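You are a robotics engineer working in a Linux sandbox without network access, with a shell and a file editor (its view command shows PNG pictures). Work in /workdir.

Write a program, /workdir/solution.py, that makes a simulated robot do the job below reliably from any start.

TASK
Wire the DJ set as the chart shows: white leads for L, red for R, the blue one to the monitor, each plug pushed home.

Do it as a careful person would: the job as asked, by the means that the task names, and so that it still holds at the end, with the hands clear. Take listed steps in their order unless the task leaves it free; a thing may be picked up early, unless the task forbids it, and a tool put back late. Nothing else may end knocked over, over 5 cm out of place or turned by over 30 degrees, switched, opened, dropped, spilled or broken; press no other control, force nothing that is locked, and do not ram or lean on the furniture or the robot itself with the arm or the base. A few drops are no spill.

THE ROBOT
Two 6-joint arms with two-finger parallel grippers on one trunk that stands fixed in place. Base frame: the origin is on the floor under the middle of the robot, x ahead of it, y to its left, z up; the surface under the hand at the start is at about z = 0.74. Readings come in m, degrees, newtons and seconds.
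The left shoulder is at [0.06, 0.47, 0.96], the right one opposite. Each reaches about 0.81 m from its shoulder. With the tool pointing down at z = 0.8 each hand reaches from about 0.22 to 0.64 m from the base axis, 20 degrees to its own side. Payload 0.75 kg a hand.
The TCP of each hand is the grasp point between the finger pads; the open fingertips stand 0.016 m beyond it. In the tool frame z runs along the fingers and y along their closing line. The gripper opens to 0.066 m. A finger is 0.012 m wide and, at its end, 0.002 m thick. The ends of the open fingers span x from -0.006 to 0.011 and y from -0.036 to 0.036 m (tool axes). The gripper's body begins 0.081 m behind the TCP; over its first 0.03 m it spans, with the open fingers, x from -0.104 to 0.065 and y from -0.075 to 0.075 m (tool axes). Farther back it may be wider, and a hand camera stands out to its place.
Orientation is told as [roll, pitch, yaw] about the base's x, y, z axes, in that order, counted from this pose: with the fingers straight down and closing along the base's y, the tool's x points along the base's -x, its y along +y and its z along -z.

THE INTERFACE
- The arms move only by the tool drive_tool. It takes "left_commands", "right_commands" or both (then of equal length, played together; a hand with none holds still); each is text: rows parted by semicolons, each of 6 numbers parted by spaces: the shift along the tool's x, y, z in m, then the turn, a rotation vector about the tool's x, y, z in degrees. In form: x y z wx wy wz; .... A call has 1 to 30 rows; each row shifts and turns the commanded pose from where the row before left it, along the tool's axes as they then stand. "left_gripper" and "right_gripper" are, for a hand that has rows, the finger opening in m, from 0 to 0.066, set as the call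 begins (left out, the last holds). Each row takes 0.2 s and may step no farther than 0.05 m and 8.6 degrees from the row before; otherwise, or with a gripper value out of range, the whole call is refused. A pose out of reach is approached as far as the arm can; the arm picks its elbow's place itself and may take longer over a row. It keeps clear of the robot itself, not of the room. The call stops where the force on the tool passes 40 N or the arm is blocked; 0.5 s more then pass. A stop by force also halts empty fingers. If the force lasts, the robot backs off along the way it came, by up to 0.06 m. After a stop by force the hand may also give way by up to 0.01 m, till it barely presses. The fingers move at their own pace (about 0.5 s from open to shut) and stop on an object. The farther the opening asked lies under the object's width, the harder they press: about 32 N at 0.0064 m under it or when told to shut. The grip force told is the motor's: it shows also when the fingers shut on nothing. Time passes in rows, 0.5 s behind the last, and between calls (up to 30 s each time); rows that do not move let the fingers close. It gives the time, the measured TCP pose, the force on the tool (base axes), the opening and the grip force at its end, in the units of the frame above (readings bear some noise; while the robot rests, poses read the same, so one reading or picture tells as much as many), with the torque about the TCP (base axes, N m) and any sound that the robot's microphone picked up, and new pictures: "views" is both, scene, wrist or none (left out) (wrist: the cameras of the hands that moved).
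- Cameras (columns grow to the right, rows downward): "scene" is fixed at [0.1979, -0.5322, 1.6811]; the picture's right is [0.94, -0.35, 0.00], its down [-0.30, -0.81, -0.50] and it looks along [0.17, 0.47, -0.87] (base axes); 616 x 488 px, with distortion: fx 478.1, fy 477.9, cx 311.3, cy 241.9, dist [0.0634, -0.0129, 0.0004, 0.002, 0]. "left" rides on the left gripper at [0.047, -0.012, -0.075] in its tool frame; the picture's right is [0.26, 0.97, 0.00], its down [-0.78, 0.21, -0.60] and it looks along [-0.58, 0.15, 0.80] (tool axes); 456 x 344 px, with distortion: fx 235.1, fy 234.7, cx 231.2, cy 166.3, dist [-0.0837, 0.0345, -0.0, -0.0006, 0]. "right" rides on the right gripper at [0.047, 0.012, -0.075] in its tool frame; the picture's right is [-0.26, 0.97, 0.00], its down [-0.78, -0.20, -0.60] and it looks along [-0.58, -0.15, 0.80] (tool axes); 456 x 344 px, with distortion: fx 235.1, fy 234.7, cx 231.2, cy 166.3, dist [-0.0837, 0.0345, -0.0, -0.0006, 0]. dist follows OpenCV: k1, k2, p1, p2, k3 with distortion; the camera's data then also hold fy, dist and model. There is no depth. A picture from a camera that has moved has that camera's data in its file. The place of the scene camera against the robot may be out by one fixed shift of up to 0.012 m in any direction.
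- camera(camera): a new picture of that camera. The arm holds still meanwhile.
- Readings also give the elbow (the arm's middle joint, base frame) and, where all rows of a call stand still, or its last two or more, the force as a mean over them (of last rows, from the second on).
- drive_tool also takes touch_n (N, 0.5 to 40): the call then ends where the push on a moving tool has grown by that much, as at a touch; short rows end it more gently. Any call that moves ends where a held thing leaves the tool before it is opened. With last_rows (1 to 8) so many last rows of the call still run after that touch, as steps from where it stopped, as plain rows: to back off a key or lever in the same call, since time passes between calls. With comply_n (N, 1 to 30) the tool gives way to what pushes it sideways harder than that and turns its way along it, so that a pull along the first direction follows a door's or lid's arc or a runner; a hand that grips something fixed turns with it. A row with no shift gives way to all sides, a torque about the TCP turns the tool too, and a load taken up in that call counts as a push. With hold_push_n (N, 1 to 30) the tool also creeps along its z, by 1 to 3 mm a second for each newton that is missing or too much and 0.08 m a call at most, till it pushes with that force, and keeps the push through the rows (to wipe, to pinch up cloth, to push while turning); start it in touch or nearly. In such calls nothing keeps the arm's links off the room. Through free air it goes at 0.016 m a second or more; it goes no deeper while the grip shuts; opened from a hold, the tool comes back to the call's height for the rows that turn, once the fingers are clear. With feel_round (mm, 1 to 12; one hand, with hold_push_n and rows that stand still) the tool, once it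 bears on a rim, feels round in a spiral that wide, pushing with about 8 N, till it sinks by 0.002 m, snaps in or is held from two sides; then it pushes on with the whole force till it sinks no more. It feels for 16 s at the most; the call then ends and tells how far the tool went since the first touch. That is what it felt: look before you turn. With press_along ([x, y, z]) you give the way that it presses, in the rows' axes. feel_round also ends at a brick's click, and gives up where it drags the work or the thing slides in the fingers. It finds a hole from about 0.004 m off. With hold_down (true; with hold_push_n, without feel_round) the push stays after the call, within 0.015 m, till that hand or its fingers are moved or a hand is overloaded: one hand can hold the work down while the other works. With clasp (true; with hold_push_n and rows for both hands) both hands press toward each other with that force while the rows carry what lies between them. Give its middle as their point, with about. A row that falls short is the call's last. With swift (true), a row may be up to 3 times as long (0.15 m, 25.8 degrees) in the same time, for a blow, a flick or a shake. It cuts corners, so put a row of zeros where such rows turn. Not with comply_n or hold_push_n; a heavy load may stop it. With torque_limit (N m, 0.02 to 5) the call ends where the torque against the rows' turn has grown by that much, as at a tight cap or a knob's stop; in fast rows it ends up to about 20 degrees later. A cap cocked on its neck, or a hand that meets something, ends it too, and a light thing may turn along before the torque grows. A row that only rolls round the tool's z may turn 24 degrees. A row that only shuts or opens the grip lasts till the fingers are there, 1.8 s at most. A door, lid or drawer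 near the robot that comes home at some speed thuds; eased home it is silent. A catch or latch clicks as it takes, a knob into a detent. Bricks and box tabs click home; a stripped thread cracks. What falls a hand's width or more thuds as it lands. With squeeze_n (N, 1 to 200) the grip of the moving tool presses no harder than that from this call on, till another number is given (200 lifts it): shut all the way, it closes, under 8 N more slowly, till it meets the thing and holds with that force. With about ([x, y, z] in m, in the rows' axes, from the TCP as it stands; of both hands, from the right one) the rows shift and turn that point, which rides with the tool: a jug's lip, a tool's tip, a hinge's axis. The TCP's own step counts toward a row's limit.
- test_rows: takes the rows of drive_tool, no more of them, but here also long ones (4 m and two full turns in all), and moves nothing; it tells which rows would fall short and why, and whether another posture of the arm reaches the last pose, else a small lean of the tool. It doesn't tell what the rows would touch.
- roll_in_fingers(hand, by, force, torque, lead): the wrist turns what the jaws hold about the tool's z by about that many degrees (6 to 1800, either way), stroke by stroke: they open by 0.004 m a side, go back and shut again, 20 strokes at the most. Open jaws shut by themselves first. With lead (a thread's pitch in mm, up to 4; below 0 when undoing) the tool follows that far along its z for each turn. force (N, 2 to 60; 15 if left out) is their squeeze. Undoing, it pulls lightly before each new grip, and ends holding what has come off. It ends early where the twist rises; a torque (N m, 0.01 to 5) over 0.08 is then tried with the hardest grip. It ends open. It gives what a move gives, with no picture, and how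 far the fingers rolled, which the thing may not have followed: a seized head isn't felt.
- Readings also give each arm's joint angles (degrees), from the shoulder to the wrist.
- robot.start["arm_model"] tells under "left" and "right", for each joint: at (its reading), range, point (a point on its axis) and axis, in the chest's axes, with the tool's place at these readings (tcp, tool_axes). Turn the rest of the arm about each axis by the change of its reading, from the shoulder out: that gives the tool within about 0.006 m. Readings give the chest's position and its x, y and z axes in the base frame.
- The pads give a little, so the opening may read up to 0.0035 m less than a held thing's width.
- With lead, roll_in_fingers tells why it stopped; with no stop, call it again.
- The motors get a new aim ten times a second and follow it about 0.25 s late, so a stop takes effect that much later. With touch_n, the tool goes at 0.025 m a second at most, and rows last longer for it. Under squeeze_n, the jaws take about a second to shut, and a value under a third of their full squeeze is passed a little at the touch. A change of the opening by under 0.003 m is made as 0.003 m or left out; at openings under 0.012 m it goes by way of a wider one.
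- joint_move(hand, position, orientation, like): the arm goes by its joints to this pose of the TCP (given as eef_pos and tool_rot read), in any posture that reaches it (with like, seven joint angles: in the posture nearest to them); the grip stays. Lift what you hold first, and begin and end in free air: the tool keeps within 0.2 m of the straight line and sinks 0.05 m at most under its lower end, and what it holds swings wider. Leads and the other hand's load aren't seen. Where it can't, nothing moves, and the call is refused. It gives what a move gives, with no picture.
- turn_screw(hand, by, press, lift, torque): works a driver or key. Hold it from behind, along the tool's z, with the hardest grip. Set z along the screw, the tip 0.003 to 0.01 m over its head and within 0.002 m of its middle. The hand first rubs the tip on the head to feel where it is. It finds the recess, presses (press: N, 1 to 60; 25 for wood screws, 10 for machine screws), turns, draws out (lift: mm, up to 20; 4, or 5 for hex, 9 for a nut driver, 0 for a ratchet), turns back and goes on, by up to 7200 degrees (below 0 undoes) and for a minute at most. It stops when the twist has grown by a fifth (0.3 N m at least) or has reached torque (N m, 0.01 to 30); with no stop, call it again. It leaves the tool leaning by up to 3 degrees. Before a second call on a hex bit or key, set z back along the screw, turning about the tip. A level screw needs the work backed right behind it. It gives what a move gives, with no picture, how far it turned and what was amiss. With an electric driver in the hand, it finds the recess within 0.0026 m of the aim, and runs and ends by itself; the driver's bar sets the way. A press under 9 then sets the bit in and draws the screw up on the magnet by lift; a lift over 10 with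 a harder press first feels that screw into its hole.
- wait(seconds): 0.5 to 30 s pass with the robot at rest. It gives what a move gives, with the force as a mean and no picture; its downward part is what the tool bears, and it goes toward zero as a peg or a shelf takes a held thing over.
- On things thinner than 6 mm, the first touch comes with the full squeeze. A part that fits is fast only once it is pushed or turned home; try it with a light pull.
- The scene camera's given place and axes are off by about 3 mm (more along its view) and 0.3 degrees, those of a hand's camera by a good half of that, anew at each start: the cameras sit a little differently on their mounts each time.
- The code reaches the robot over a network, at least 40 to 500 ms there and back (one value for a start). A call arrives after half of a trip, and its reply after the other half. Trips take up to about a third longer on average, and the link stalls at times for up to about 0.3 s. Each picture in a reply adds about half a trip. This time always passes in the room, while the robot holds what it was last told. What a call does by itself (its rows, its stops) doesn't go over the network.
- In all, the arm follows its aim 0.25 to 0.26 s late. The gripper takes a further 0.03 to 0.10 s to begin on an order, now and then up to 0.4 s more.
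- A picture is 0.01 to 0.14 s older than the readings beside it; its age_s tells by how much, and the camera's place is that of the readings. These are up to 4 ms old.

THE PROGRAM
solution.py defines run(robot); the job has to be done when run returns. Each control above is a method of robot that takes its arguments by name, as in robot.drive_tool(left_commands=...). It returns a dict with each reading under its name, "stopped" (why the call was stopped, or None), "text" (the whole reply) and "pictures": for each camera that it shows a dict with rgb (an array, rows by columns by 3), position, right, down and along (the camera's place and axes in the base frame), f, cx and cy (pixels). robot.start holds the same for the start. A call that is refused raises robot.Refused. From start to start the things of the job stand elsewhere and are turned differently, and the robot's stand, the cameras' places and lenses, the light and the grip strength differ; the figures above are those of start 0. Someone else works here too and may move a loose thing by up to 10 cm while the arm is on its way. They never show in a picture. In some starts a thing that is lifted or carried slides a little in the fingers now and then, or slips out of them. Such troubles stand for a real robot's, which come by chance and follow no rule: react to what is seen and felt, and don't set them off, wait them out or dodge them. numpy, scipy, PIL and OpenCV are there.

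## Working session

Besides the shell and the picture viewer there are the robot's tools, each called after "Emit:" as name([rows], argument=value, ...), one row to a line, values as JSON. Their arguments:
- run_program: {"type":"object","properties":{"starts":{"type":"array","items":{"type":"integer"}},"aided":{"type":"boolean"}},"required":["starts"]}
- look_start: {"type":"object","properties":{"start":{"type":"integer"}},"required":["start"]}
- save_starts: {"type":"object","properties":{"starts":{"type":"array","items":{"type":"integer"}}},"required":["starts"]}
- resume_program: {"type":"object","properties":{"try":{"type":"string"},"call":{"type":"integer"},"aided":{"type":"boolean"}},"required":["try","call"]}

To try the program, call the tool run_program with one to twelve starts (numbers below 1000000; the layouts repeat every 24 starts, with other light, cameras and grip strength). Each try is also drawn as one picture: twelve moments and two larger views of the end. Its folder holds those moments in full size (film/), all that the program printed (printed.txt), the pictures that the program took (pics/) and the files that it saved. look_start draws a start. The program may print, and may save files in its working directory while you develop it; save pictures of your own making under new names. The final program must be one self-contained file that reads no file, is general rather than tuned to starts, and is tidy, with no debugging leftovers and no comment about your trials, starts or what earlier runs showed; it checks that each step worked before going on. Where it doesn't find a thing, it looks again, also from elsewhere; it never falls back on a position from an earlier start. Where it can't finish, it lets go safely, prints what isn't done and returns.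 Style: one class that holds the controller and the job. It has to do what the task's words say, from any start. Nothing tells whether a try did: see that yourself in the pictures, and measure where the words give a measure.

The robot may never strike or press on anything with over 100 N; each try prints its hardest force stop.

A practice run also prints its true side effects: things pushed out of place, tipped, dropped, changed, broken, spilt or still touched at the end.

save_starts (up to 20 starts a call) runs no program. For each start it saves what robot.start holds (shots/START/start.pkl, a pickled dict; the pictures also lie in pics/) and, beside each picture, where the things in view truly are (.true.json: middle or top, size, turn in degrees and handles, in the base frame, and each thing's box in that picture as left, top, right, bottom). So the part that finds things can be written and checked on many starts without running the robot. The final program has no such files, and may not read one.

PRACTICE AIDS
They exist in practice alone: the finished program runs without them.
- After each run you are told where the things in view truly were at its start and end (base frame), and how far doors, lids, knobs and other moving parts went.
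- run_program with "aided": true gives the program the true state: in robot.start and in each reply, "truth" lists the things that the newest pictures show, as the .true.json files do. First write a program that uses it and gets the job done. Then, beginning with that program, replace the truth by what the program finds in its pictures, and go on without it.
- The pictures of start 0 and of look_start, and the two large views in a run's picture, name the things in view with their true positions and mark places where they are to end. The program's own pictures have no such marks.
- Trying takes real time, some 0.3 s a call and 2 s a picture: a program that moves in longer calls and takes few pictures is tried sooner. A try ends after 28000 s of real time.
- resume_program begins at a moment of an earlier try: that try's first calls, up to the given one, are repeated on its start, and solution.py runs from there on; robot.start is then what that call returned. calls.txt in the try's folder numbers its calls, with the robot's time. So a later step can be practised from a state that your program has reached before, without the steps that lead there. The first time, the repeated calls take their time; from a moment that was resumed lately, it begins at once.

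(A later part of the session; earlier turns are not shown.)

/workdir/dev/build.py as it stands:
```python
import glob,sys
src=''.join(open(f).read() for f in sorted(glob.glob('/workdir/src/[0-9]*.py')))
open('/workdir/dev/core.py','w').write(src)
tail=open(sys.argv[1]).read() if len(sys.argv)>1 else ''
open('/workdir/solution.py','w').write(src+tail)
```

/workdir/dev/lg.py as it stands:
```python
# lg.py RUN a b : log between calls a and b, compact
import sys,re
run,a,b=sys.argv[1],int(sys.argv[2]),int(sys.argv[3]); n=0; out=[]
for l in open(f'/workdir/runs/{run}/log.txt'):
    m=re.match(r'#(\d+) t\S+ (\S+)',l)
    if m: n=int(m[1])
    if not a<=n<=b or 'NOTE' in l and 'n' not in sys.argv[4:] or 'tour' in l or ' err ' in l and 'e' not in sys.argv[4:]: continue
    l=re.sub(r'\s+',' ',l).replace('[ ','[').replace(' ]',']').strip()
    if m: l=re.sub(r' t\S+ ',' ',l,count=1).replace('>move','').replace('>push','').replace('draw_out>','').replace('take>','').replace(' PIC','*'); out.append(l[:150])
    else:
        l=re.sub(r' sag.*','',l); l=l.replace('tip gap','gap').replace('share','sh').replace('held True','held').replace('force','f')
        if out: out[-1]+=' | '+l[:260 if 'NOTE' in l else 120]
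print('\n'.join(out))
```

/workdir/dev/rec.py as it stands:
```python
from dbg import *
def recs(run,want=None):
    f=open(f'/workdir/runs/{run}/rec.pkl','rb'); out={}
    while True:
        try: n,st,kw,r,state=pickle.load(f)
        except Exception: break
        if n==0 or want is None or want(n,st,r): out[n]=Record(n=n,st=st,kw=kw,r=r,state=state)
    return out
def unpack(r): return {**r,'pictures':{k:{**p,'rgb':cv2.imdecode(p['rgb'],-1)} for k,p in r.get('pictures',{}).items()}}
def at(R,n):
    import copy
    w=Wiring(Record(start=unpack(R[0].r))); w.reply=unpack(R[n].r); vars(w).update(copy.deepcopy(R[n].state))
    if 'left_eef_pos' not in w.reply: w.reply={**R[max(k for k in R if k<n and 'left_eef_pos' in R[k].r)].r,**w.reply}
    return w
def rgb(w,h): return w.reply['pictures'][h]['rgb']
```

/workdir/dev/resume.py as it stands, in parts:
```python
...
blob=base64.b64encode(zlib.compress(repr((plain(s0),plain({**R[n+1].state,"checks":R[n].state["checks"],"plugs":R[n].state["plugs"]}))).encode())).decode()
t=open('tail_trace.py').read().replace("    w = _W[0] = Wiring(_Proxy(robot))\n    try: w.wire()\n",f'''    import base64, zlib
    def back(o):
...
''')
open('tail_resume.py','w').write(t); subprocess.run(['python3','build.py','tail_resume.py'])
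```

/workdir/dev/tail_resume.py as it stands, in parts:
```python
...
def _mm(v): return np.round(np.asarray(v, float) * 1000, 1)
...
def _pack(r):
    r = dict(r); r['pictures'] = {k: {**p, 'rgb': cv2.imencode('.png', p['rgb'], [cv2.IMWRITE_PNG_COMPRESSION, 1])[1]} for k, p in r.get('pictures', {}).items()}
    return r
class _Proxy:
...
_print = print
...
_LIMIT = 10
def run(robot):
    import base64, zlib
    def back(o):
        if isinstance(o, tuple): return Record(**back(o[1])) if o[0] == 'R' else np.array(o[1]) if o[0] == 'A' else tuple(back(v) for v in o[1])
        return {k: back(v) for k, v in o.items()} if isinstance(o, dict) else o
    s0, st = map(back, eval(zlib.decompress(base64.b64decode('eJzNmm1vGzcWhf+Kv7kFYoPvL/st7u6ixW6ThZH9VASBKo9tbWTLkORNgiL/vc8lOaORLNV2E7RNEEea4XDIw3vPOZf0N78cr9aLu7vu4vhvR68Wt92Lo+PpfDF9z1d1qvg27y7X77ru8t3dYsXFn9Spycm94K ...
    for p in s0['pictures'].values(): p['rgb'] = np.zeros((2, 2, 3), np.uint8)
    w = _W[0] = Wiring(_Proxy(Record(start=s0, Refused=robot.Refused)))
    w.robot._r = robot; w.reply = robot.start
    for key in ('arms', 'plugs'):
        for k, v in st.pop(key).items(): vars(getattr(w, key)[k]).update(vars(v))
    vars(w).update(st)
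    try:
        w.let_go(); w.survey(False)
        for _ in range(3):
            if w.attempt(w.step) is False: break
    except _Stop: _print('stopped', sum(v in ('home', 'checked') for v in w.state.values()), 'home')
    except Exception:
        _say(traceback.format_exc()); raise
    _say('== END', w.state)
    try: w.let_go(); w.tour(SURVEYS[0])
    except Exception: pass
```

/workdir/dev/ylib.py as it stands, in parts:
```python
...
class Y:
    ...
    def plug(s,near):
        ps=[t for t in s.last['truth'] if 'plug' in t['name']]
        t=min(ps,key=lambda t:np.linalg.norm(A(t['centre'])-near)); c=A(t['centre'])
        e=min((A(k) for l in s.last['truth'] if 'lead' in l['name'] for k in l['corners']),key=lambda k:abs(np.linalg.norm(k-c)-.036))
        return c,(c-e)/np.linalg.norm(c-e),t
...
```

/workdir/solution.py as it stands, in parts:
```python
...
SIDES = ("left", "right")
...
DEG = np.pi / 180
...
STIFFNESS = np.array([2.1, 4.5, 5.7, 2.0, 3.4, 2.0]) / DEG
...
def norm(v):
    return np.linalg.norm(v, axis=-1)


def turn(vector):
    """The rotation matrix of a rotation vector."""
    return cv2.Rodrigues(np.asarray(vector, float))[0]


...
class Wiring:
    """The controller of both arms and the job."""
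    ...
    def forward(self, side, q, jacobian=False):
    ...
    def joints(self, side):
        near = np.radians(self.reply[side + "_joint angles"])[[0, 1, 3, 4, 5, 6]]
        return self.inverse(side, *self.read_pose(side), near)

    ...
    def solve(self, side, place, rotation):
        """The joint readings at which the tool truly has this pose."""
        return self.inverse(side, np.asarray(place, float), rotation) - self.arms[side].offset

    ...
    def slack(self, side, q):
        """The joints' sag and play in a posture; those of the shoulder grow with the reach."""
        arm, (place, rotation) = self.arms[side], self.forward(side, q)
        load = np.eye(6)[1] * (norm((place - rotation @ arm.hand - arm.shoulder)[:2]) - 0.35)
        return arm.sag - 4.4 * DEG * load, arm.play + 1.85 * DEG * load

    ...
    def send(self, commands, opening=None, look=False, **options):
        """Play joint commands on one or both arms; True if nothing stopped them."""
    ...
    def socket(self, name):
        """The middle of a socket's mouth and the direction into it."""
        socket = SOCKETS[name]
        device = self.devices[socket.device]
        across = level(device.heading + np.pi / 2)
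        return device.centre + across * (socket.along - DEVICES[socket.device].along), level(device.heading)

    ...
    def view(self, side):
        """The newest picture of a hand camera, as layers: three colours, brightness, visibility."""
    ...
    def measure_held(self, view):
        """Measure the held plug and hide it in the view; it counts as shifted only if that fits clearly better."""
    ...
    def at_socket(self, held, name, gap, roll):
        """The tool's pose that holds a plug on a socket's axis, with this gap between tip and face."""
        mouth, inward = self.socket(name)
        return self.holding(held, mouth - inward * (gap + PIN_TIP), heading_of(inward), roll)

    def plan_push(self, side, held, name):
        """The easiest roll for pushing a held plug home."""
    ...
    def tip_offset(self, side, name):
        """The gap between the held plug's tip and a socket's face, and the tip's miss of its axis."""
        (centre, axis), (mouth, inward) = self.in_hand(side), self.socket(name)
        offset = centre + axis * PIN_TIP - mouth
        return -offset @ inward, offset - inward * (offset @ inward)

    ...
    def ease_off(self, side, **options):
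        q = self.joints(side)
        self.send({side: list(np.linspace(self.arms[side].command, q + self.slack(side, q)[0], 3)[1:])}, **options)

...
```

```bash
cd /workdir/dev; python3 lg.py 030_start0 436 450 | cut -c1-170 | grep -v -E "release|anchor"; echo; python3 lg.py 030_start16 428 445 | cut -c1-170| grep -v -E "release|anchor"; echo;  python3 lg.py 030_start8 392 455 | cut -c1-170| grep -v -E "release|anchor"; echo;  python3 lg.py 030_start12 626 690 | cut -c1-170| grep -v -E "release|anchor"
```

```text
#436 check>travel r[462.5 -34.2 829.6] F[1 1 2] o50.0* | == INSPECT MAIN L in gap -28.7
#437 check r[476.9 -34.4 820.1] F[-6 -7 1] o24.1
#438 check>feel r[478.8 -36.8 789.6] F[0 0 2] o24.1
#439 check>grip r[479. -36.8 788.1] F[1 4 2] o7.0
#440 check r[478.9 -35. 788.2] F[-12 -11 3] o7.0 | gap -29.5 miss [0. -0.7 -2.3] f 0
#441 check r[479.3 -36.2 787.6] F[-19 -3 4] o7.0 | gap -29.9 miss [0. -1.5 -4.] f 4
#442 check r[479.7 -36.5 787.6] F[-20 4 3] o7.0 | gap -30.3 miss [0. -1.9 -4.] f 8
#443 check r[480.1 -36.5 788.] F[-23 0 0] o7.0 HEARD snap | gap -30.7 miss [0. -1.9 -3.6] f 12
#444 check>ease_off r[479.9 -36.3 788.] F[0 1 -1] o7.0
#450 pick>travel l[266.1 452. 824.3] F[1 -1 3] o40.0* | spot [-5. 26.] False

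#429 check>travel r[472.7 -43.5 829.7] F[0 2 2] o50.5* | == INSPECT MAIN L in gap -27.1
#430 check r[485.1 -45.5 815.3] F[-4 -5 2] o24.5
#431 check>feel r[487.5 -43.6 790.1] F[-3 -5 2] o24.5
#432 check>grip r[487.9 -43.3 789.8] F[-4 -2 4] o12.3
#433 check r[488. -43.1 789.5] F[-14 -13 7] o12.1 | gap -28.4 miss [0. 0.3 -0.2] f 0
#434 check r[488.2 -42.8 789.3] F[-19 0 5] o12.3 | gap -28.6 miss [0. 0.5 -0.4] f 4
#435 check r[488.3 -42.7 788.8] F[-24 -3 3] o12.3 | gap -28.7 miss [0. 0.7 -1.1] f 8
#436 check r[488.4 -42.4 788.8] F[-24 3 1] o12.3 | gap -28.8 miss [0. 0.8 -1.2] f 12
#437 check r[491.2 -43. 790.] F[-23 1 0] o12.3 HEARD snap | gap -31.6 miss [0. 0.4 0.5] f 16
#438 check>ease_off r[491.1 -44.2 790.7] F[-5 -7 -4] o12.3
#444 pick>travel l[271.9 469. 822.5] F[0 0 3] o40.0* | spot [-5. 26.] False
#445 pick l[272.1 491.3 782.] F[3 -1 2] o26.0*

#392 push_home r[496.2 -86.1 795.] F[-13 -8 2] o12.5 | gap -16.1 miss [-0. 0.2 -1.8] f 4
#393 push_home r[496.9 -85.9 795.1] F[-15 -5 0] o12.5 | gap -16.8 miss [-0. 0.5 -1.9] f 8
#394 push_home r[498.6 -85.8 795.] F[-19 -3 -1] o12.5 | gap -18.5 miss [-0. 0.7 -1.9] f 12
#395 push_home r[499.1 -85.7 794.9] F[-23 -7 -1] o12.3 | gap -19.0 miss [-0. 0.8 -2.] f 12
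#396 push_home r[499.9 -85.7 794.8] F[-25 -6 0] o12.5 | gap -19.8 miss [-0. 0.8 -2.3] f 16
#397 push_home r[501. -85.4 794.4] F[-28 -2 0] o12.5 | gap -21.0 miss [-0. 0.9 -2.6] f 20
#398 push_home r[501.5 -85.1 794.3] F[-32 -2 -1] o12.5 | gap -21.5 miss [-0. 1.3 -2.7] f 24
#399 push_home r[501.5 -84.7 794.6] F[-28 3 0] o12.5 | gap -21.5 miss [-0. 1.9 -2.4] f 28
#400 push_home r[501.8 -84.6 794.5] F[-29 2 -1] o12.5 | gap -21.8 miss [-0. 1.8 -2.5] f 32
#401 push_home r[502.4 -84.5 794.3] F[-37 -5 -2] o12.5 | gap -22.4 miss [-0. 1.9 -2.6] f 36
#402 push_home>ease_off r[502.4 -86.1 794.4] F[-1 -1 2] o12.5* | held [3.1 -0.8 13.4] tilt 21.1 yaw 0.5 tip [-41. -0.4 30.5] sh 0.78 | gap -21.3 miss [-0. 0.3 -1.5] -> No
#405 check>travel r[468.8 -88.2 828.9] F[2 2 2] o49.5* | == INSPECT MAIN R in gap -21.6
#406 check r[476.1 -86.9 820.2] F[-6 -6 0] o23.5
#407 check>feel r[476.5 -89.4 787.2] F[-1 1 2] o23.5
#408 check>grip r[476.5 -87.9 785.8] F[2 4 3] o5.7
#409 check r[476.3 -86.1 786.6] F[-10 -8 3] o5.7 | gap -20.9 miss [-0. 0.9 -4.6] f 0
#410 check r[476.5 -86.2 785.9] F[-17 -2 2] o5.7 | gap -21.1 miss [-0. 0.6 -5.9] f 4
#411 check r[476.7 -86.7 785.7] F[-22 0 -1] o5.5 | gap -21.4 miss [-0. 0.2 -6.4] f 8
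#412 check r[476.7 -86.6 785.5] F[-21 6 2] o5.5 | gap -21.4 miss [0. -0.2 -6.6] f 12
#413 check r[477.3 -86.1 785.5] F[-30 -3 -3] o5.5 | gap -22.0 miss [-0. 0.3 -6.6] f 16
#414 check r[477.6 -85.8 785.5] F[-26 -1 -1] o5.5 | gap -22.3 miss [-0. 0.7 -6.4] f 20
#415 check r[478.2 -85.5 785.6] F[-28 2 -1] o5.5 | gap -22.9 miss [-0. 1. -6.2] f 24
#416 check r[478.9 -85.1 785.8] F[-32 -2 -2] o5.7 | gap -23.6 miss [-0. 1.6 -5.8] f 28
#417 check r[479.3 -84.8 785.8] F[-33 1 -2] o5.7 | gap -24.0 miss [-0. 2.1 -5.7] f 32
#418 check r[479.4 -86.6 785.9] F[-2 -4 0] o5.7 STOP stopped in row 3 (right hand): the arm was blocked; the commanded pose is now the measured one | gap -24.1 miss [-0. 
#419 check>ease_off r[479.4 -86.3 786.5] F[-10 -10 -12] o5.7
#423 check>travel r[472.7 -88. 827.8] F[2 3 2] o49.7* | == INSPECT MAIN R in gap -24.5
#424 check r[483.6 -86.7 822.] F[-6 -5 2] o23.8
#425 check>feel r[480.4 -87. 788.6] F[0 -1 2] o23.8
#426 check>grip r[480.4 -87.1 788.2] F[-3 -3 2] o6.6
#427 check r[480.2 -85. 788.] F[-14 -12 2] o6.6 | gap -25.4 miss [-0. 2.2 -3.8] f 0
#428 check r[480.4 -85.6 787.] F[-16 2 2] o6.6 | gap -25.7 miss [-0. 1.4 -5.5] f 4
#429 check r[480.6 -85.6 786.7] F[-19 2 3] o6.6 | gap -25.9 miss [-0. 1.3 -5.8] f 8
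#430 check r[482.6 -85.9 787.6] F[-27 -5 -2] o6.6 | gap -27.9 miss [-0. 0.6 -4.6] f 12
#431 check r[483. -85.4 788.1] F[-29 -6 -2] o6.6 | gap -28.3 miss [-0. 0.9 -4.2] f 12
#432 check r[483.7 -85. 788.1] F[-31 -3 -2] o6.6 | gap -29.0 miss [-0. 1.5 -4.2] f 16
#433 check r[483.9 -84.7 788.] F[-32 0 0] o6.6 | gap -29.2 miss [-0. 2.1 -4.3] f 20
#434 check r[484.9 -84.7 787.9] F[-31 1 -2] o6.6 | gap -30.2 miss [-0. 2.2 -4.1] f 24
#435 check r[485.4 -84.5 787.9] F[-34 1 -2] o6.6 | gap -30.8 miss [-0. 2.4 -4.1] f 28
#436 check r[485.8 -86.4 788.2] F[-5 -7 0] o6.6 STOP stopped in row 3 (right hand): the arm was blocked; the commanded pose is now the measured one | gap -31.2 miss [-0. 
#437 check>ease_off r[485.4 -86. 789.3] F[-7 -8 -12] o6.6
#441 check>travel r[471.4 -86. 831.5] F[1 2 2] o49.7* | == INSPECT MAIN R in gap -28.6
#442 check r[484.1 -84.3 823.5] F[-8 -7 0] o23.8
#443 check>feel r[483. -87.8 788.3] F[1 1 1] o23.8
#444 check>grip r[482.8 -87.4 787.8] F[-2 1 2] o5.9
#445 check r[482.9 -85.5 787.8] F[-11 -9 2] o5.9 | gap -28.2 miss [-0. 1.4 -3.8] f 0
#446 check r[483.3 -86.3 787.5] F[-18 -2 2] o5.9 | gap -28.6 miss [-0. 0.9 -4.5] f 4
#447 check r[483.3 -86.2 787.4] F[-20 2 1] o5.9 | gap -28.6 miss [-0. 0.8 -4.8] f 8
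#448 check r[483.5 -86. 787.5] F[-28 -5 0] o5.9 HEARD snap | gap -28.8 miss [-0. 0.9 -4.7] f 12
#449 check>ease_off r[483.4 -86.2 788.4] F[-8 -8 -2] o5.9
#455 pick>travel l[321.5 23.8 826.2] F[2 -1 3] o39.6* | spot [-5. 26.] False

#626 enter r[442.2 6. 794.] F[-11 -1 -2] o12.3 | gap -18.2 miss [-0. 0.9 -0.3] f 8 | gap -18.2 miss [-0. 0.9 -0.3] -> True
#627 push_home r[443.5 6.2 793.9] F[-12 -8 2] o12.3 | gap -19.5 miss [-0. 1. -0.3] f 4
#628 push_home r[444.3 6.7 793.9] F[-18 -8 2] o12.3 | gap -20.4 miss [-0. 1.5 -0.6] f 8
#629 push_home r[444.8 6.8 793.8] F[-22 -5 1] o12.3 | gap -20.9 miss [-0. 1.8 -0.8] f 12
#630 push_home r[445.6 7.2 793.9] F[-23 -3 1] o12.3 | gap -21.8 miss [-0. 2. -0.7] f 16
#631 push_home r[445.9 7.6 793.8] F[-24 0 0] o12.3 | gap -22.1 miss [-0. 2.4 -0.7] f 20
#632 push_home r[445.9 8. 793.5] F[-27 -1 1] o12.3 | gap -22.1 miss [-0.1 2.9 -0.9] f 24
#633 push_home r[445.9 8.3 793.5] F[-32 -4 -2] o12.3 | gap -22.1 miss [-0.1 3.3 -1.] f 28
#634 push_home r[446. 5.8 793.8] F[-5 -10 -2] o12.3 STOP stopped in row 3 (right hand): the arm was blocked; the commanded pose is now the measured on | gap -22.2 miss [-
#635 push_home>ease_off r[445.9 6.1 793.4] F[-2 -1 -4] o12.3* | held [-6.2 -0.5 15.8] tilt 22.8 yaw 0.8 tip [-49.8 0.2 34.2] sh 0.76 | gap -22.1 miss [-0. 1. -1.2] -> Non
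#639 check>travel r[217.9 -445.1 1001.7] F[4 2 0] o26.4
#640 check>travel l[416.4 13.6 837.6] F[-4 7 1] o49.7* | == INSPECT MAIN L in gap -21.3
#641 check l[422.9 13.1 828.6] F[-4 8 1] o23.8
#642 check>feel l[422.7 9.6 800.2] F[1 -2 2] o23.8
#643 check>grip l[421.7 10.6 797.2] F[0 1 4] o7.0
#644 check l[421.9 10.7 797.2] F[-8 10 2] o7.0 | gap -21.9 miss [0. -0.8 0.1] f 0
#645 check l[422.1 12.4 796.5] F[-14 2 3] o6.8 | gap -21.9 miss [-0. 0.6 -1.3] f 4
#646 check l[422.2 12.7 796.2] F[-19 -1 3] o6.8 | gap -22.0 miss [-0. 1. -1.8] f 8
#647 check l[422.3 12.9 796.2] F[-24 3 2] o6.8 | gap -22.1 miss [-0. 1.6 -1.9] f 12
#648 check l[422.2 13.1 796.3] F[-27 1 1] o6.8 | gap -21.9 miss [-0. 1.8 -1.8] f 16
#649 check l[423.6 13.2 797.1] F[-26 0 -1] o7.0 | gap -23.4 miss [-0. 1.9 -0.7] f 20
#650 check l[424.4 12.8 798.] F[2 -2 0] o7.0 STOP stopped in row 3 (left hand): the arm was blocked; the commanded pose is now the measured one | gap -24.2 miss [-0. 1.7 
#651 check>ease_off l[424.5 12.8 798.1] F[2 -2 -4] o7.0
#655 check>travel l[415.1 10.6 839.1] F[1 -1 2] o49.9* | == INSPECT MAIN L in gap -23.2
#656 check l[421.4 15. 824.1] F[-5 8 1] o24.0
#657 check>feel l[422.5 11.1 796.] F[0 0 2] o24.0
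#658 check>grip l[422.5 11.4 795.4] F[1 -1 3] o6.4
#659 check l[422.8 11.4 795.] F[-8 11 3] o6.4 | gap -23.0 miss [0. -0.2 -2.8] f 0
#660 check l[422.8 12.4 794.3] F[-14 -1 4] o6.4 | gap -22.8 miss [-0. 0.9 -4.1] f 4
#661 check l[422.9 12.5 794.2] F[-17 -2 3] o6.4 | gap -22.9 miss [-0. 1.2 -4.2] f 8
#662 check l[424.3 13.2 794.8] F[-21 3 -1] o6.4 | gap -24.3 miss [-0. 1.8 -3.8] f 12
#663 check l[425.9 13.3 795.4] F[-28 5 -3] o6.4 | gap -25.8 miss [-0. 2.2 -3.2] f 16
#664 check l[425.9 13.3 795.4] F[-27 3 -2] o6.4 | gap -25.8 miss [-0. 2.3 -3.2] f 16
#665 check l[427.4 12.8 796.] F[-27 -1 -1] o6.4 | gap -27.4 miss [-0. 1.7 -2.3] f 20
#666 check l[427.5 12.9 796.] F[-29 3 -1] o6.4 | gap -27.5 miss [-0. 1.7 -2.3] f 20
#667 check l[427.8 12.8 796.1] F[2 -4 0] o6.4 STOP stopped in row 3 (left hand): the arm was blocked; the commanded pose is now the measured one | gap -27.7 miss [-0. 1.8
#668 check>ease_off l[427.9 12.7 796.2] F[0 1 -4] o6.4
#672 check>travel l[414.1 12.2 837.1] F[0 -2 2] o50.4* | == INSPECT MAIN L in gap -27.7
#673 check l[425.7 14.3 824.2] F[-6 8 2] o24.4
#674 check>feel l[427.8 12.5 795.6] F[-1 1 1] o24.4
#675 check>grip l[427.7 12.7 794.5] F[-4 6 2] o6.4
#676 check l[427.6 11.3 794.2] F[-8 10 2] o6.4 | gap -27.6 miss [0. -0.8 -3.5] f 0
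#677 check l[427.9 12.1 793.3] F[-15 3 5] o6.4 | gap -27.8 miss [-0. 0.1 -4.9] f 4
#678 check l[428.1 13.2 793.6] F[-23 6 1] o6.4 | gap -27.9 miss [-0. 1.5 -4.8] f 8
#679 check l[428.8 13.2 793.6] F[-20 -6 2] o6.4 | gap -28.6 miss [-0. 1.7 -4.8] f 12
#680 check l[429.9 13.2 794.3] F[-29 5 -2] o6.4 HEARD snap | gap -29.7 miss [-0. 1.5 -4.1] f 16
#681 check>ease_off l[430. 12.7 794.5] F[0 2 -2] o6.6
#687 pick>travel l[314.1 535.2 824.8] F[-4 0 2] o40.0* | spot [-5. 26.] False
#688 pick l[319.7 553.2 786.9] F[-1 0 3] o26.0*
#689 pick>feel l[319.5 549.7 760.4] F[-7 -4 11] o26.4
#690 pick>grip l[319.8 550.1 760.4] F[-6 -3 9] o12.5
```

```bash
cd /workdir/dev; cat > expr.py <<'EOF'
# expr.py RUN n FILE: solution.py that resumes at call n and runs experiment(w) from FILE
from rec import *
import sys,base64,zlib,subprocess
run,n,code=sys.argv[1],int(sys.argv[2]),open(sys.argv[3]).read()
R=recs(run,lambda k,st,r: k in (n,n+1))
def plain(o):
    if isinstance(o,Record): return ('R',{k:plain(v) for k,v in vars(o).items()})
    if isinstance(o,dict): return {k:plain(v) for k,v in o.items()}
    if isinstance(o,np.ndarray): return ('A',o.tolist())
    if isinstance(o,np.generic): return o.item()
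    if isinstance(o,tuple): return ('T',[plain(v) for v in o])
    return o
s0={k:v for k,v in R[0].r.items() if k not in('truth','text')}; s0['pictures']={h:{k:v for k,v in p.items() if k!='rgb'} for h,p in s0['pictures'].items()}
blob=base64.b64encode(zlib.compress(repr((plain(s0),plain({**R[n+1].state,"checks":R[n].state["checks"],"plugs":R[n].state["plugs"]}))).encode())).decode()
t=open('tail_trace.py').read(); t=t[:t.index('def run(robot):')]+code+f'''
ARGS = {sys.argv[4:]!r}
def run(robot):
    import base64, zlib
    def back(o):
        if isinstance(o, tuple): return Record(**back(o[1])) if o[0] == 'R' else np.array(o[1]) if o[0] == 'A' else tuple(back(v) for v in o[1])
        return {{k: back(v) for k, v in o.items()}} if isinstance(o, dict) else o
    s0, st = map(back, eval(zlib.decompress(base64.b64decode({blob!r}))))
    for p in s0['pictures'].values(): p['rgb'] = np.zeros((2, 2, 3), np.uint8)
    w = _W[0] = Wiring(_Proxy(Record(start=s0, Refused=robot.Refused)))
    w.robot._r = robot; w.reply = robot.start
    for key in ('arms', 'plugs'):
        for k, v in st.pop(key).items(): vars(getattr(w, key)[k]).update(vars(v))
    vars(w).update(st)
    for arm in w.arms.values():
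        if arm.held: arm.held.plug = w.plugs[arm.held.plug.socket]
    experiment(w)
'''
open('tail_resume.py','w').write(t); subprocess.run(['python3','build.py','tail_resume.py'])
EOF
cat > x1.py <<'EOF'
def _cmds(w, side, name, roll, force, specs, cap=7.0):
    arm, inward = w.arms[side], w.socket(name)[1]; out = []; gap = w.tip_offset(side, name)[0]; now = w.joints(side)
    for lean, twist in specs:
        place, rotation = w.at_socket(arm.held, name, gap - 0.004, roll)
        centre = place + rotation @ arm.held.centre; rotation = turn(twist) @ rotation; place = centre - rotation @ arm.held.centre
        q = w.solve(side, place, rotation); J = w.forward(side, q + arm.offset, True)
        sliding = np.clip(np.linalg.solve(J, np.r_[inward, 0, 0, 0]) / 0.5, -1, 1); sag, play = w.slack(side, q)
        for f in np.arange(force, 0, -0.25):
            load = f * inward + lean
            c = q + sag + play * sliding + J.T @ np.r_[load, np.cross(rotation @ arm.held.centre, load)] / STIFFNESS
            if abs(c - now)[0] < cap * DEG and norm(J[:3] @ (c - now)) < 0.012 * cap: break
        out.append(c)
    return out, f
def experiment(w):
    side = [s for s in SIDES if w.arms[s].held][0]; name = w.arms[side].held.plug.socket; inward = w.socket(name)[1]
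    roll = w.plan_push(side, w.arms[side].held, name).roll; across = np.cross(Z, inward)
    for mode in ARGS:
        kind, size = mode[0], float(mode[1:]); ph = np.arange(16) * np.pi / 4; O = np.zeros(3)
        ring = [across * np.cos(p) + Z * np.sin(p) for p in ph]
        specs = {'s': [(O, O)] * 16, 'f': [(size * r, O) for r in ring], 'r': [(O, size * DEG * r) for r in ring], 't': [(O, inward * size * DEG * np.sin(p)) for p in ph],
                 'y': [(size * across * np.sin(p), O) for p in ph], 'z': [(size * Z * np.sin(p), O) for p in ph]}[kind] + [(O, O)] * 2
        c, f = _cmds(w, side, name, roll, 36, specs); w.send({side: c})
        g, m = w.tip_offset(side, name); _print(mode, 'f %.1f' % f, 'gap', _mm(g), _mm(m), w.reply[side + '_wrist_force'], w.reply[side + '_moment'], w.reply[side + '_opening'], w.reply['stopped'], w.reply.get('heard'))
        if w.snapped or w.reply['stopped']: break
    w.ease_off(side, look=True); w.measure_held(w.view(side)); _print('end', _mm(w.tip_offset(side, name)[0]), _mm(w.arms[side].held.centre))
EOF
python3 expr.py 030_start0 397 x1.py s0 s0 f8 f8 f8 f12 f12 t6 t6 r1.5 r1.5; ls ../runs | tail -3; head -3 ../runs/030_start0/calls.txt; sed -n 396,399p ../runs/030_start0/calls.txt | cut -c1-150
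```

```text
030_start3
030_start7
030_start8
1 1.0 s joint_move
2 2.0 s joint_move
3 5.5 s drive_tool
396 1130.6 s drive_tool
397 1132.1 s drive_tool
398 1133.5 s drive_tool
399 1135.0 s drive_tool
```

Emit:
resume_program(try="030_start0", call=397)

```text
start 0: the program ran to its end; ended at 1135 s after 2 calls; force stops 1, the hardest at 40 N; side effects: set white5 lead a is still touched; picture: runs/031_start0/film.png
truly, at the start (base frame, m): white lead middle [0.482, -0.047, 0.743]; white plug middle [0.465, 0.237, 0.747], turned 8.0 degrees; white plug middle [0.499, -0.33, 0.747], turned 8.0 degrees; red lead middle [0.387, 0.043, 0.743]; red plug middle [0.376, 0.326, 0.747], turned 33.0 degrees; red plug middle [0.389, -0.238, 0.747], turned 7.0 degrees; white lead middle [0.395, -0.094, 0.744]; white plug middle [0.355, 0.187, 0.747], turned 12.0 degrees; white plug middle [0.421, -0.378, 0.747], turned -176.0 degrees; red lead middle [0.335, 0.096, 0.743]; red plug middle [0.328, 0.38, 0.747], turned 176.0 degrees; red plug middle [0.342, -0.188, 0.747], turned 177.0 degrees; blue lead middle [0.307, -0.113, 0.743]; blue plug middle [0.311, 0.172, 0.747], turned 0.0 degrees; blue plug middle [0.31, -0.396, 0.747], turned 178.0 degrees; white lead middle [0.282, 0.008, 0.743]
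truly, at the end (base frame, m): white lead middle [0.406, -0.311, 0.751]; white plug middle [0.518, -0.12, 0.785], turned 88.0 degrees; white plug middle [0.456, -0.58, 0.747], turned -165.0 degrees; red lead middle [0.377, -0.348, 0.751]; red plug middle [0.517, -0.165, 0.785], turned -12.0 degrees; white lead middle [0.385, 0.282, 0.751]; white plug middle [0.409, 0.553, 0.747], turned -7.0 degrees; red lead middle [0.354, -0.254, 0.752]; red plug middle [0.517, -0.075, 0.785], turned 66.0 degrees; red plug middle [0.324, -0.527, 0.747], turned -174.0 degrees; blue lead middle [0.346, 0.194, 0.752]; blue plug middle [0.288, 0.466, 0.747], turned 3.0 degrees; blue plug middle [0.518, 0.015, 0.785], turned 91.0 degrees; white lead middle [0.332, -0.207, 0.753]; white plug middle [0.508, -0.03, 0.786], turned 123.0 degrees; white plug middle [0.267, -0.477, 0.747], turned 177.0 degrees
s0 f 31.2 gap -21.8 [ 0.   0.5 -1.6] [-0.8, -1.3, 2.0] [0.04, -0.17, -0.06] 0.0126 stopped in row 3 (right hand): the force on the tool passed its limit at 40 N (the readings are from after the stop); the commanded pose is now the measured one None
end -21.2 [ 1.8  0.5 12.7]
```

```bash
cd /workdir/dev; python3 - <<'EOF'
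t=open('x1.py').read()
t=t.replace("            if abs(c - now)[0] < cap * DEG and norm(J[:3] @ (c - now)) < 0.012 * cap: break\n","            F = np.linalg.solve(J.T, STIFFNESS * (c - now - sag))[:3]\n            if abs(c - now)[0] < cap * DEG and norm(J[:3] @ (c - now)) < 0.012 * cap and norm(F) < 32: break\n")
t=t.replace("    return out, f\n","    return out, (f, F)\n").replace("'f %.1f' % f,","'f %.1f' % f[0], f[1],")
open('x1.py','w').write(t)
EOF
python3 expr.py 030_start0 397 x1.py s0 s0 f8 f8 f8 f12 f12 t6 t6 r1.5 r1.5
```

```text
(no output)
```

Emit:
resume_program(try="030_start0", call=397)

```text
start 0: the program ran to its end; ended at 1177 s after 10 calls; force stops 0; side effects: set white5 lead a is still touched; picture: runs/032_start0/film.png
truly, at the start (base frame, m): white lead middle [0.482, -0.047, 0.743]; white plug middle [0.465, 0.237, 0.747], turned 8.0 degrees; white plug middle [0.499, -0.33, 0.747], turned 8.0 degrees; red lead middle [0.387, 0.043, 0.743]; red plug middle [0.376, 0.326, 0.747], turned 33.0 degrees; red plug middle [0.389, -0.238, 0.747], turned 7.0 degrees; white lead middle [0.395, -0.094, 0.744]; white plug middle [0.355, 0.187, 0.747], turned 12.0 degrees; white plug middle [0.421, -0.378, 0.747], turned -176.0 degrees; red lead middle [0.335, 0.096, 0.743]; red plug middle [0.328, 0.38, 0.747], turned 176.0 degrees; red plug middle [0.342, -0.188, 0.747], turned 177.0 degrees; blue lead middle [0.307, -0.113, 0.743]; blue plug middle [0.311, 0.172, 0.747], turned 0.0 degrees; blue plug middle [0.31, -0.396, 0.747], turned 178.0 degrees; white lead middle [0.282, 0.008, 0.743]
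truly, at the end (base frame, m): white lead middle [0.406, -0.311, 0.751]; white plug middle [0.518, -0.12, 0.785], turned 88.0 degrees; white plug middle [0.456, -0.58, 0.747], turned -165.0 degrees; red lead middle [0.377, -0.348, 0.751]; red plug middle [0.517, -0.165, 0.785], turned -13.0 degrees; white lead middle [0.385, 0.282, 0.751]; white plug middle [0.409, 0.553, 0.747], turned -7.0 degrees; red lead middle [0.354, -0.254, 0.752]; red plug middle [0.517, -0.075, 0.785], turned 66.0 degrees; red plug middle [0.324, -0.527, 0.747], turned -174.0 degrees; blue lead middle [0.345, 0.194, 0.752]; blue plug middle [0.288, 0.466, 0.747], turned 3.0 degrees; blue plug middle [0.518, 0.015, 0.785], turned 91.0 degrees; white lead middle [0.337, -0.206, 0.752]; white plug middle [0.518, -0.03, 0.785], turned -85.0 degrees; white plug middle [0.266, -0.474, 0.747], turned 176.0 degrees
s0 f 10.8 [ 22.8  15.7 -15.9] gap -22.3 [ 0.   0.3 -1.4] [-22.1, -5.9, 4.7] [0.06, 0.07, 0.01] 0.0126 None None
s0 f 11.0 [ 24.3  14.5 -14.8] gap -22.3 [ 0.   0.4 -1.6] [-22.0, -4.9, 5.7] [0.06, 0.15, 0.0] 0.0126 None None
f8 f 14.2 [ 26.1  11.6 -14.4] gap -24.5 [ 0.   0.2 -2.9] [-24.1, -5.1, 1.3] [0.04, 0.16, 0.15] 0.0126 None None
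f8 f 0.2 [ 26.2  32.8 -11.8] gap -24.7 [ 0.   0.6 -2.8] [-9.2, -5.7, 6.9] [-0.02, 0.03, -0.02] 0.0126 None None
f8 f 18.8 [ 27.7   9.1 -13.1] gap -29.4 [ 0.   0.1 -1.9] [-22.0, -0.4, -0.2] [0.05, 0.21, 0.25] 0.0126 None None
f12 f 0.2 [66.5 74.7 -6.5] gap -29.7 [ 0.   0.4 -2.8] [-7.8, -6.1, 5.2] [0.09, 0.03, 0.11] 0.0126 None None
f12 f 0.2 [ 21.6  22.7 -11.6] gap -29.8 [ 0.   0.4 -3. ] [-10.4, -6.5, 4.8] [0.12, 0.05, 0.1] 0.0126 None None
t6 f 7.2 [ 23.5  17.8 -12.3] gap -31.2 [ 0.   0.7 -3.3] [-13.8, -1.0, 12.2] [-0.46, 0.34, 0.09] 0.0126 None None
t6 f 25.0 [ 28.9   2.6 -13. ] gap -36.1 [ 0.   0.6 -4. ] [-21.6, 3.0, 8.8] [-0.3, 0.32, 0.06] 0.0126 None snap
end -32.9 [ 3.5  0.1 11.5]
```

```bash
cd /workdir/dev; cat > x1.py <<'EOF'
def _cmds(w, side, name, roll, force, specs, cap=7.0):
    arm, inward = w.arms[side], w.socket(name)[1]; out = []; gap = w.tip_offset(side, name)[0]; now = w.joints(side); fs = []
    for lean, twist in specs:
        place, rotation = w.at_socket(arm.held, name, gap - 0.004, roll)
        centre = place + rotation @ arm.held.centre; rotation = turn(twist) @ rotation; place = centre - rotation @ arm.held.centre
        q = w.solve(side, place, rotation); J = w.forward(side, q + arm.offset, True)
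        sliding = np.clip(np.linalg.solve(J, np.r_[inward, 0, 0, 0]) / 0.5, -1, 1); sag, play = w.slack(side, q)
        for f in np.arange(force, 0, -0.25):
            load = f * inward + lean
            c = q + sag + play * sliding + J.T @ np.r_[load, np.cross(rotation @ arm.held.centre, load)] / STIFFNESS
            if abs(c - now)[0] < cap * DEG and norm(J[:3] @ (c - now)) < 0.012 * cap: break
        out.append(c); fs.append(f)
    return out, min(fs)
def experiment(w):
    import re
    side = [s for s in SIDES if w.arms[s].held][0]; name = w.arms[side].held.plug.socket; inward = w.socket(name)[1]
    roll = w.plan_push(side, w.arms[side].held, name).roll; across = np.cross(Z, inward)
    for mode in ARGS:
        o = dict.fromkeys('fyzrtp', 0.0); o.update({k: float(v) for k, v in re.findall(r'([a-z])([-\d.]+)', mode)}); ph = np.arange(1, 17) * np.pi / 4; O = np.zeros(3)
        specs = []
        for p in ph:
            r = across * np.cos(p) + Z * np.sin(p)
            specs.append((o['f'] * r + (o['y'] * across + o['z'] * Z) * np.sin(p), o['r'] * DEG * r + inward * o['t'] * DEG * np.sin(p)))
        c, f = _cmds(w, side, name, roll, o['p'], specs + [(O, O)]); w.send({side: c})
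        g, m = w.tip_offset(side, name); _print(mode, 'fmin %.1f' % f, 'gap', _mm(g), _mm(m), w.reply[side + '_wrist_force'], w.reply[side + '_opening'], (w.reply['stopped'] or '')[:90], w.reply.get('heard'))
        if w.snapped or w.reply['stopped']: break
    w.ease_off(side, look=True); w.measure_held(w.view(side)); _print('end', _mm(w.tip_offset(side, name)[0]), _mm(w.arms[side].held.centre))
EOF
python3 expr.py 030_start0 397 x1.py p14t6 p14t6 p18t6 p18t6 p22t6
```

```text
(no output)
```

Emit:
resume_program(try="030_start0", call=397)

```text
start 0: the program ran to its end; ended at 1146 s after 4 calls; force stops 0; side effects: set white5 lead a is still touched; picture: runs/033_start0/film.png
truly, at the start (base frame, m): white lead middle [0.482, -0.047, 0.743]; white plug middle [0.465, 0.237, 0.747], turned 8.0 degrees; white plug middle [0.499, -0.33, 0.747], turned 8.0 degrees; red lead middle [0.387, 0.043, 0.743]; red plug middle [0.376, 0.326, 0.747], turned 33.0 degrees; red plug middle [0.389, -0.238, 0.747], turned 7.0 degrees; white lead middle [0.395, -0.094, 0.744]; white plug middle [0.355, 0.187, 0.747], turned 12.0 degrees; white plug middle [0.421, -0.378, 0.747], turned -176.0 degrees; red lead middle [0.335, 0.096, 0.743]; red plug middle [0.328, 0.38, 0.747], turned 176.0 degrees; red plug middle [0.342, -0.188, 0.747], turned 177.0 degrees; blue lead middle [0.307, -0.113, 0.743]; blue plug middle [0.311, 0.172, 0.747], turned 0.0 degrees; blue plug middle [0.31, -0.396, 0.747], turned 178.0 degrees; white lead middle [0.282, 0.008, 0.743]
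truly, at the end (base frame, m): white lead middle [0.406, -0.311, 0.751]; white plug middle [0.518, -0.12, 0.785], turned 88.0 degrees; white plug middle [0.456, -0.58, 0.747], turned -165.0 degrees; red lead middle [0.377, -0.348, 0.751]; red plug middle [0.517, -0.165, 0.785], turned -12.0 degrees; white lead middle [0.385, 0.282, 0.751]; white plug middle [0.409, 0.553, 0.747], turned -7.0 degrees; red lead middle [0.354, -0.254, 0.752]; red plug middle [0.517, -0.075, 0.785], turned 66.0 degrees; red plug middle [0.324, -0.527, 0.747], turned -174.0 degrees; blue lead middle [0.346, 0.194, 0.752]; blue plug middle [0.288, 0.466, 0.747], turned 3.0 degrees; blue plug middle [0.518, 0.015, 0.785], turned 91.0 degrees; white lead middle [0.337, -0.206, 0.752]; white plug middle [0.518, -0.03, 0.785], turned -81.0 degrees; white plug middle [0.266, -0.475, 0.747], turned 177.0 degrees
p14t6 fmin 14.0 gap -27.7 [ 0.  -0.  -2.9] [-12.5, 5.4, 6.3] 0.0126  None
p14t6 fmin 14.0 gap -31.8 [ 0.   0.1 -3.7] [-12.3, 7.2, 7.6] 0.0126  None
p18t6 fmin 18.0 gap -35.7 [ 0.   0.4 -4. ] [-16.2, 6.8, 8.6] 0.0126  snap
end -32.9 [ 3.5  0.1 11.6]
```

```bash
cd /workdir/dev; python3 expr.py 030_start8 397 x1.py p16t4 p20t4 p24t4 p24t4 p24t6 p24t6 p28t6
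```

```text
(no output)
```

Emit:
resume_program(try="030_start8", call=397)

```text
start 8: the program ran to its end; ended at 1242 s after 8 calls; force stops 0; side effects: set red3 lead a is still touched; picture: runs/034_start8/film.png
truly, at the start (base frame, m): white lead middle [0.445, -0.106, 0.744]; white plug middle [0.467, 0.173, 0.747], turned -39.0 degrees; white plug middle [0.46, -0.388, 0.747], turned 178.0 degrees; red lead middle [0.475, 0.014, 0.743]; red plug middle [0.45, 0.297, 0.747], turned 147.0 degrees; red plug middle [0.517, -0.267, 0.747], turned 10.0 degrees; white lead middle [0.388, -0.093, 0.743]; white plug middle [0.391, 0.19, 0.747], turned 172.0 degrees; white plug middle [0.388, -0.378, 0.747], turned 6.0 degrees; red lead middle [0.349, 0.017, 0.743]; red plug middle [0.346, 0.3, 0.747], turned 176.0 degrees; red plug middle [0.374, -0.265, 0.747], turned -173.0 degrees; blue lead middle [0.315, -0.103, 0.744]; blue plug middle [0.273, 0.177, 0.747], turned -141.0 degrees; blue plug middle [0.342, -0.385, 0.747], turned 20.0 degrees; white lead middle [0.287, 0.02, 0.743]
truly, at the end (base frame, m): white lead middle [0.405, -0.306, 0.756]; white plug middle [0.517, -0.12, 0.785], turned 91.0 degrees; white plug middle [0.461, -0.572, 0.747], turned 22.0 degrees; red lead middle [0.391, -0.357, 0.753]; red plug middle [0.518, -0.166, 0.785], turned 51.0 degrees; white lead middle [0.377, 0.293, 0.752]; white plug middle [0.374, 0.569, 0.747], turned -8.0 degrees; white plug middle [0.517, 0.105, 0.785], turned -97.0 degrees; red lead middle [0.357, -0.257, 0.752]; red plug middle [0.515, -0.075, 0.785], turned 89.0 degrees; red plug middle [0.327, -0.532, 0.747], turned 5.0 degrees; blue lead middle [0.326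, 0.273, 0.743]; blue plug middle [0.327, 0.557, 0.747], turned 7.0 degrees; blue plug middle [0.32, -0.01, 0.747], turned 178.0 degrees; white lead middle [0.295, -0.354, 0.743]; white plug middle [0.296, -0.07, 0.747], turned 3.0 degrees
p16t4 fmin 16.0 gap -26.6 [-0.   0.4 -3.8] [-10.4, 9.3, 6.5] 0.0125  None
p20t4 fmin 20.0 gap -33.3 [-0.   0.7 -4.3] [-12.4, 12.5, 3.6] 0.0125  None
p24t4 fmin 24.0 gap -39.9 [-0.   0.8 -5.3] [-10.5, 13.6, 1.9] 0.0125  None
p24t4 fmin 24.0 gap -43.0 [-0.   0.7 -5.5] [-15.7, 10.2, 5.0] 0.0125  None
p24t6 fmin 24.0 gap -43.4 [-0.   0.9 -5.8] [-21.4, 5.8, 8.0] 0.0125  None
p24t6 fmin 24.0 gap -43.4 [-0.   1.1 -5.1] [-22.9, 5.5, 8.6] 0.0125  None
p28t6 fmin 26.2 gap -43.4 [-0.   1.8 -4.5] [-25.3, 4.7, 8.0] 0.0125  None
end -28.6 [15.3 -1.   8.7]
```

```bash
cd /workdir/dev; python3 expr.py 030_start8 397 x1.py p16f8 p20f8 p24f8 p24f8 p28f8 p28f8
```

```text
(no output)
```

Emit:
resume_program(try="030_start8", call=397)

```text
start 8: the program ran to its end; ended at 1230 s after 5 calls; force stops 0; side effects: set red3 lead a is still touched; picture: runs/035_start8/film.png
truly, at the start (base frame, m): white lead middle [0.445, -0.106, 0.744]; white plug middle [0.467, 0.173, 0.747], turned -39.0 degrees; white plug middle [0.46, -0.388, 0.747], turned 178.0 degrees; red lead middle [0.475, 0.014, 0.743]; red plug middle [0.45, 0.297, 0.747], turned 147.0 degrees; red plug middle [0.517, -0.267, 0.747], turned 10.0 degrees; white lead middle [0.388, -0.093, 0.743]; white plug middle [0.391, 0.19, 0.747], turned 172.0 degrees; white plug middle [0.388, -0.378, 0.747], turned 6.0 degrees; red lead middle [0.349, 0.017, 0.743]; red plug middle [0.346, 0.3, 0.747], turned 176.0 degrees; red plug middle [0.374, -0.265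, 0.747], turned -173.0 degrees; blue lead middle [0.315, -0.103, 0.744]; blue plug middle [0.273, 0.177, 0.747], turned -141.0 degrees; blue plug middle [0.342, -0.385, 0.747], turned 20.0 degrees; white lead middle [0.287, 0.02, 0.743]
truly, at the end (base frame, m): white lead middle [0.405, -0.306, 0.756]; white plug middle [0.517, -0.12, 0.785], turned 91.0 degrees; white plug middle [0.461, -0.572, 0.747], turned 22.0 degrees; red lead middle [0.391, -0.357, 0.753]; red plug middle [0.518, -0.166, 0.785], turned 52.0 degrees; white lead middle [0.377, 0.293, 0.752]; white plug middle [0.374, 0.569, 0.747], turned -8.0 degrees; white plug middle [0.517, 0.105, 0.785], turned -97.0 degrees; red lead middle [0.358, -0.258, 0.752]; red plug middle [0.518, -0.075, 0.785], turned 90.0 degrees; red plug middle [0.326, -0.532, 0.747], turned -177.0 degrees; blue lead middle [0.326, 0.273, 0.743]; blue plug middle [0.327, 0.557, 0.747], turned 7.0 degrees; blue plug middle [0.32, -0.01, 0.747], turned 178.0 degrees; white lead middle [0.295, -0.354, 0.743]; white plug middle [0.296, -0.07, 0.747], turned 3.0 degrees
p16f8 fmin 16.0 gap -23.2 [-0.   0.6 -3.9] [-12.7, 7.9, 6.2] 0.0125  None
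p20f8 fmin 20.0 gap -26.4 [-0.   0.7 -3.2] [-17.5, 5.1, -0.8] 0.0125  None
p24f8 fmin 24.0 gap -32.2 [-0.   0.9 -3. ] [-15.7, 9.7, -1.0] 0.0125  None
p24f8 fmin 24.0 gap -34.5 [-0.   1.3 -3.3] [-25.9, 2.7, 0.2] 0.0125  snap
end -31.7 [ 4.8 -1.2 13. ]
```

```bash
cd /workdir/runs; for d in 02[5-9]_* 030_*; do grep -h "== INSPECT" $d/log.txt 2>/dev/null | awk -v d=$d '{s=$0; sub(/== INSPECT /,"",s); if ($NF=="None") print d, s}' ; done | uniq -c | head -40; cat 02[5-9]_*/log.txt 030_*/log.txt | grep -c "== INSPECT"; cd ../src; grep -n "def search" -A62 20_vision.py
```

```text
      1 030_start0 CH 2 L home gap None
      1 030_start12 MAIN L home gap None
     24 030_start22 MAIN R in gap None
      1 030_start7 MAIN L home gap None
      1 030_start8 DECK A OUT L home gap None
334
171:    def search(self, name, views, reach, headings):
172-        """Look for a socket this far round its known place and note where it is; the views that show it."""
173-        socket, mouth, steps = SOCKETS[name], self.socket(name)[0], np.arange(-reach, reach, 0.002)
174-        grid = mouth + lattice(steps, steps, [0.0]).reshape(-1, 3)
175-        for other, twin in SOCKETS.items():
176-            if other != name and twin.colour == socket.colour:
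177-                grid = grid[norm(grid - mouth) < 0.9 * norm(grid - self.socket(other)[0])]
178-        found = [(view, self.seen_at(view, self.sighting(view, ring.centre), mouth[2]), ring.share)
179-                 for view in views for ring in self.find_rings(view, grid, headings)
180-                 if ring.colour == socket.colour and abs(ring.centre[2] - mouth[2]) < 0.014]
181-        if found:
182-            best = max(found, key=lambda f: f[2] - norm(f[1] - f[0].place) - 2 * norm(f[1] - mouth))[1]
183-            self.devices[socket.device].centre += best - mouth
184-        return [view for view, centre, _ in found if norm(centre - best) < 0.012]
185-
186-    def locate(self, name, views):
187-        """Find in wide views where a socket's device stands and how it is turned; False if it isn't seen."""
188-        showing = self.search(name, views, 0.12, np.arange(-3, 4) * 13 * DEG)
189-        if showing:
190-            device, mouth = self.devices[SOCKETS[name].device], self.socket(name)[0]
191-            device.heading = self.foot_heading(name, [view for view in views if norm(view.place - mouth) < 0.46])
192-            device.centre += mouth - self.socket(name)[0]
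193-        return bool(showing) and self.refine(name, showing, 0.001)
194-
195-    def refine(self, name, views, rise=0.004):
196-        """Fit a socket's ring, which may be this much higher, and note where it is; False if it doesn't fit."""
197-        mouth, inward = self.socket(name)
198-        ring = self.fit_ring(views, SOCKETS[name].colour, mouth, heading_of(inward), (0.01, 0.01, rise, 0.001))
199-        if ring.share > 0.5:
200-            self.devices[SOCKETS[name].device].centre += ring.centre - mouth
201-        return ring.share > 0.5
202-
203-    # ---- Plugs in pictures ----
204-
205-    @staticmethod
206-    def plug_outline(centre, axis, eye, colour, bare=True, shaded=False):
207-        """The outline of a plug for fit_edges, with its pin if that is bare; shaded, white may look dark."""
208-        side = unit(np.cross(axis, eye - centre))
209-        top = np.cross(side, axis)
210-        behind = np.sign((centre - eye) @ axis)
211-        tint, either, parts = COLOURS.index(colour), shaded and colour == "white", []
212-        body, cone, pin = (np.linspace(*span) / 1000 for span in ((-15, 15, 11), (-26, -22, 3), (26, 41, 5)))
213-        for sense in (side, -side):
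214-            edges = ((body, BODY_RADIUS, sense, tint, either),
215-                     (cone, 0.0028 + 0.16 * (cone - CONE_END), -sense, BRIGHT, False),
216-                     (pin, PIN_RADIUS, sense, BRIGHT, True))
217-            parts += [(np.outer(along, axis) + np.outer(radius, sense), axis, *edge)
218-                      for along, radius, *edge in edges[:2 + bare]]
219-        neck = 0.0043 if (centre - axis * BODY_HALF - eye) @ axis > 0 else BODY_RADIUS - 0.0003
220-        for along, radius, degrees, *edge in (
221-                (BODY_HALF - 0.0003, behind * (BODY_RADIUS - 0.0003), (-40, -20, 0, 20, 40), axis, tint, either),
222-                (-BODY_HALF, neck, (-30, -15, 0, 15, 30), -axis, BRIGHT, False),
223-                (CONE_END, 0.0026, (-25, 0, 25), axis, BRIGHT, False)):
224-            angles = np.array(degrees) * DEG
225-            spokes = np.outer(np.cos(angles), top) + np.outer(np.sin(angles), side)
226-            tangents = side + np.outer(np.tan(angles), -top) * (np.sign(radius) * 0.8)
227-            parts.append((along * axis + radius * spokes, tangents, *edge))
228-        ball = (PIN_TIP - PIN_RADIUS) * axis
229-        ahead = unit(np.cross(eye - centre - ball, side))
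230-        angles = np.array([-40, -20, 0, 20, 40]) * DEG
231-        spokes = np.outer(np.cos(angles), ahead) + np.outer(np.sin(angles), side)
232-        parts += [(ball + PIN_RADIUS * spokes, np.cross(spokes, eye - centre - ball), spokes, BRIGHT, True)] * bare
233-        points, tangents, falls = (np.vstack([np.broadcast_to(part[k], part[0].shape) for part in parts])
```

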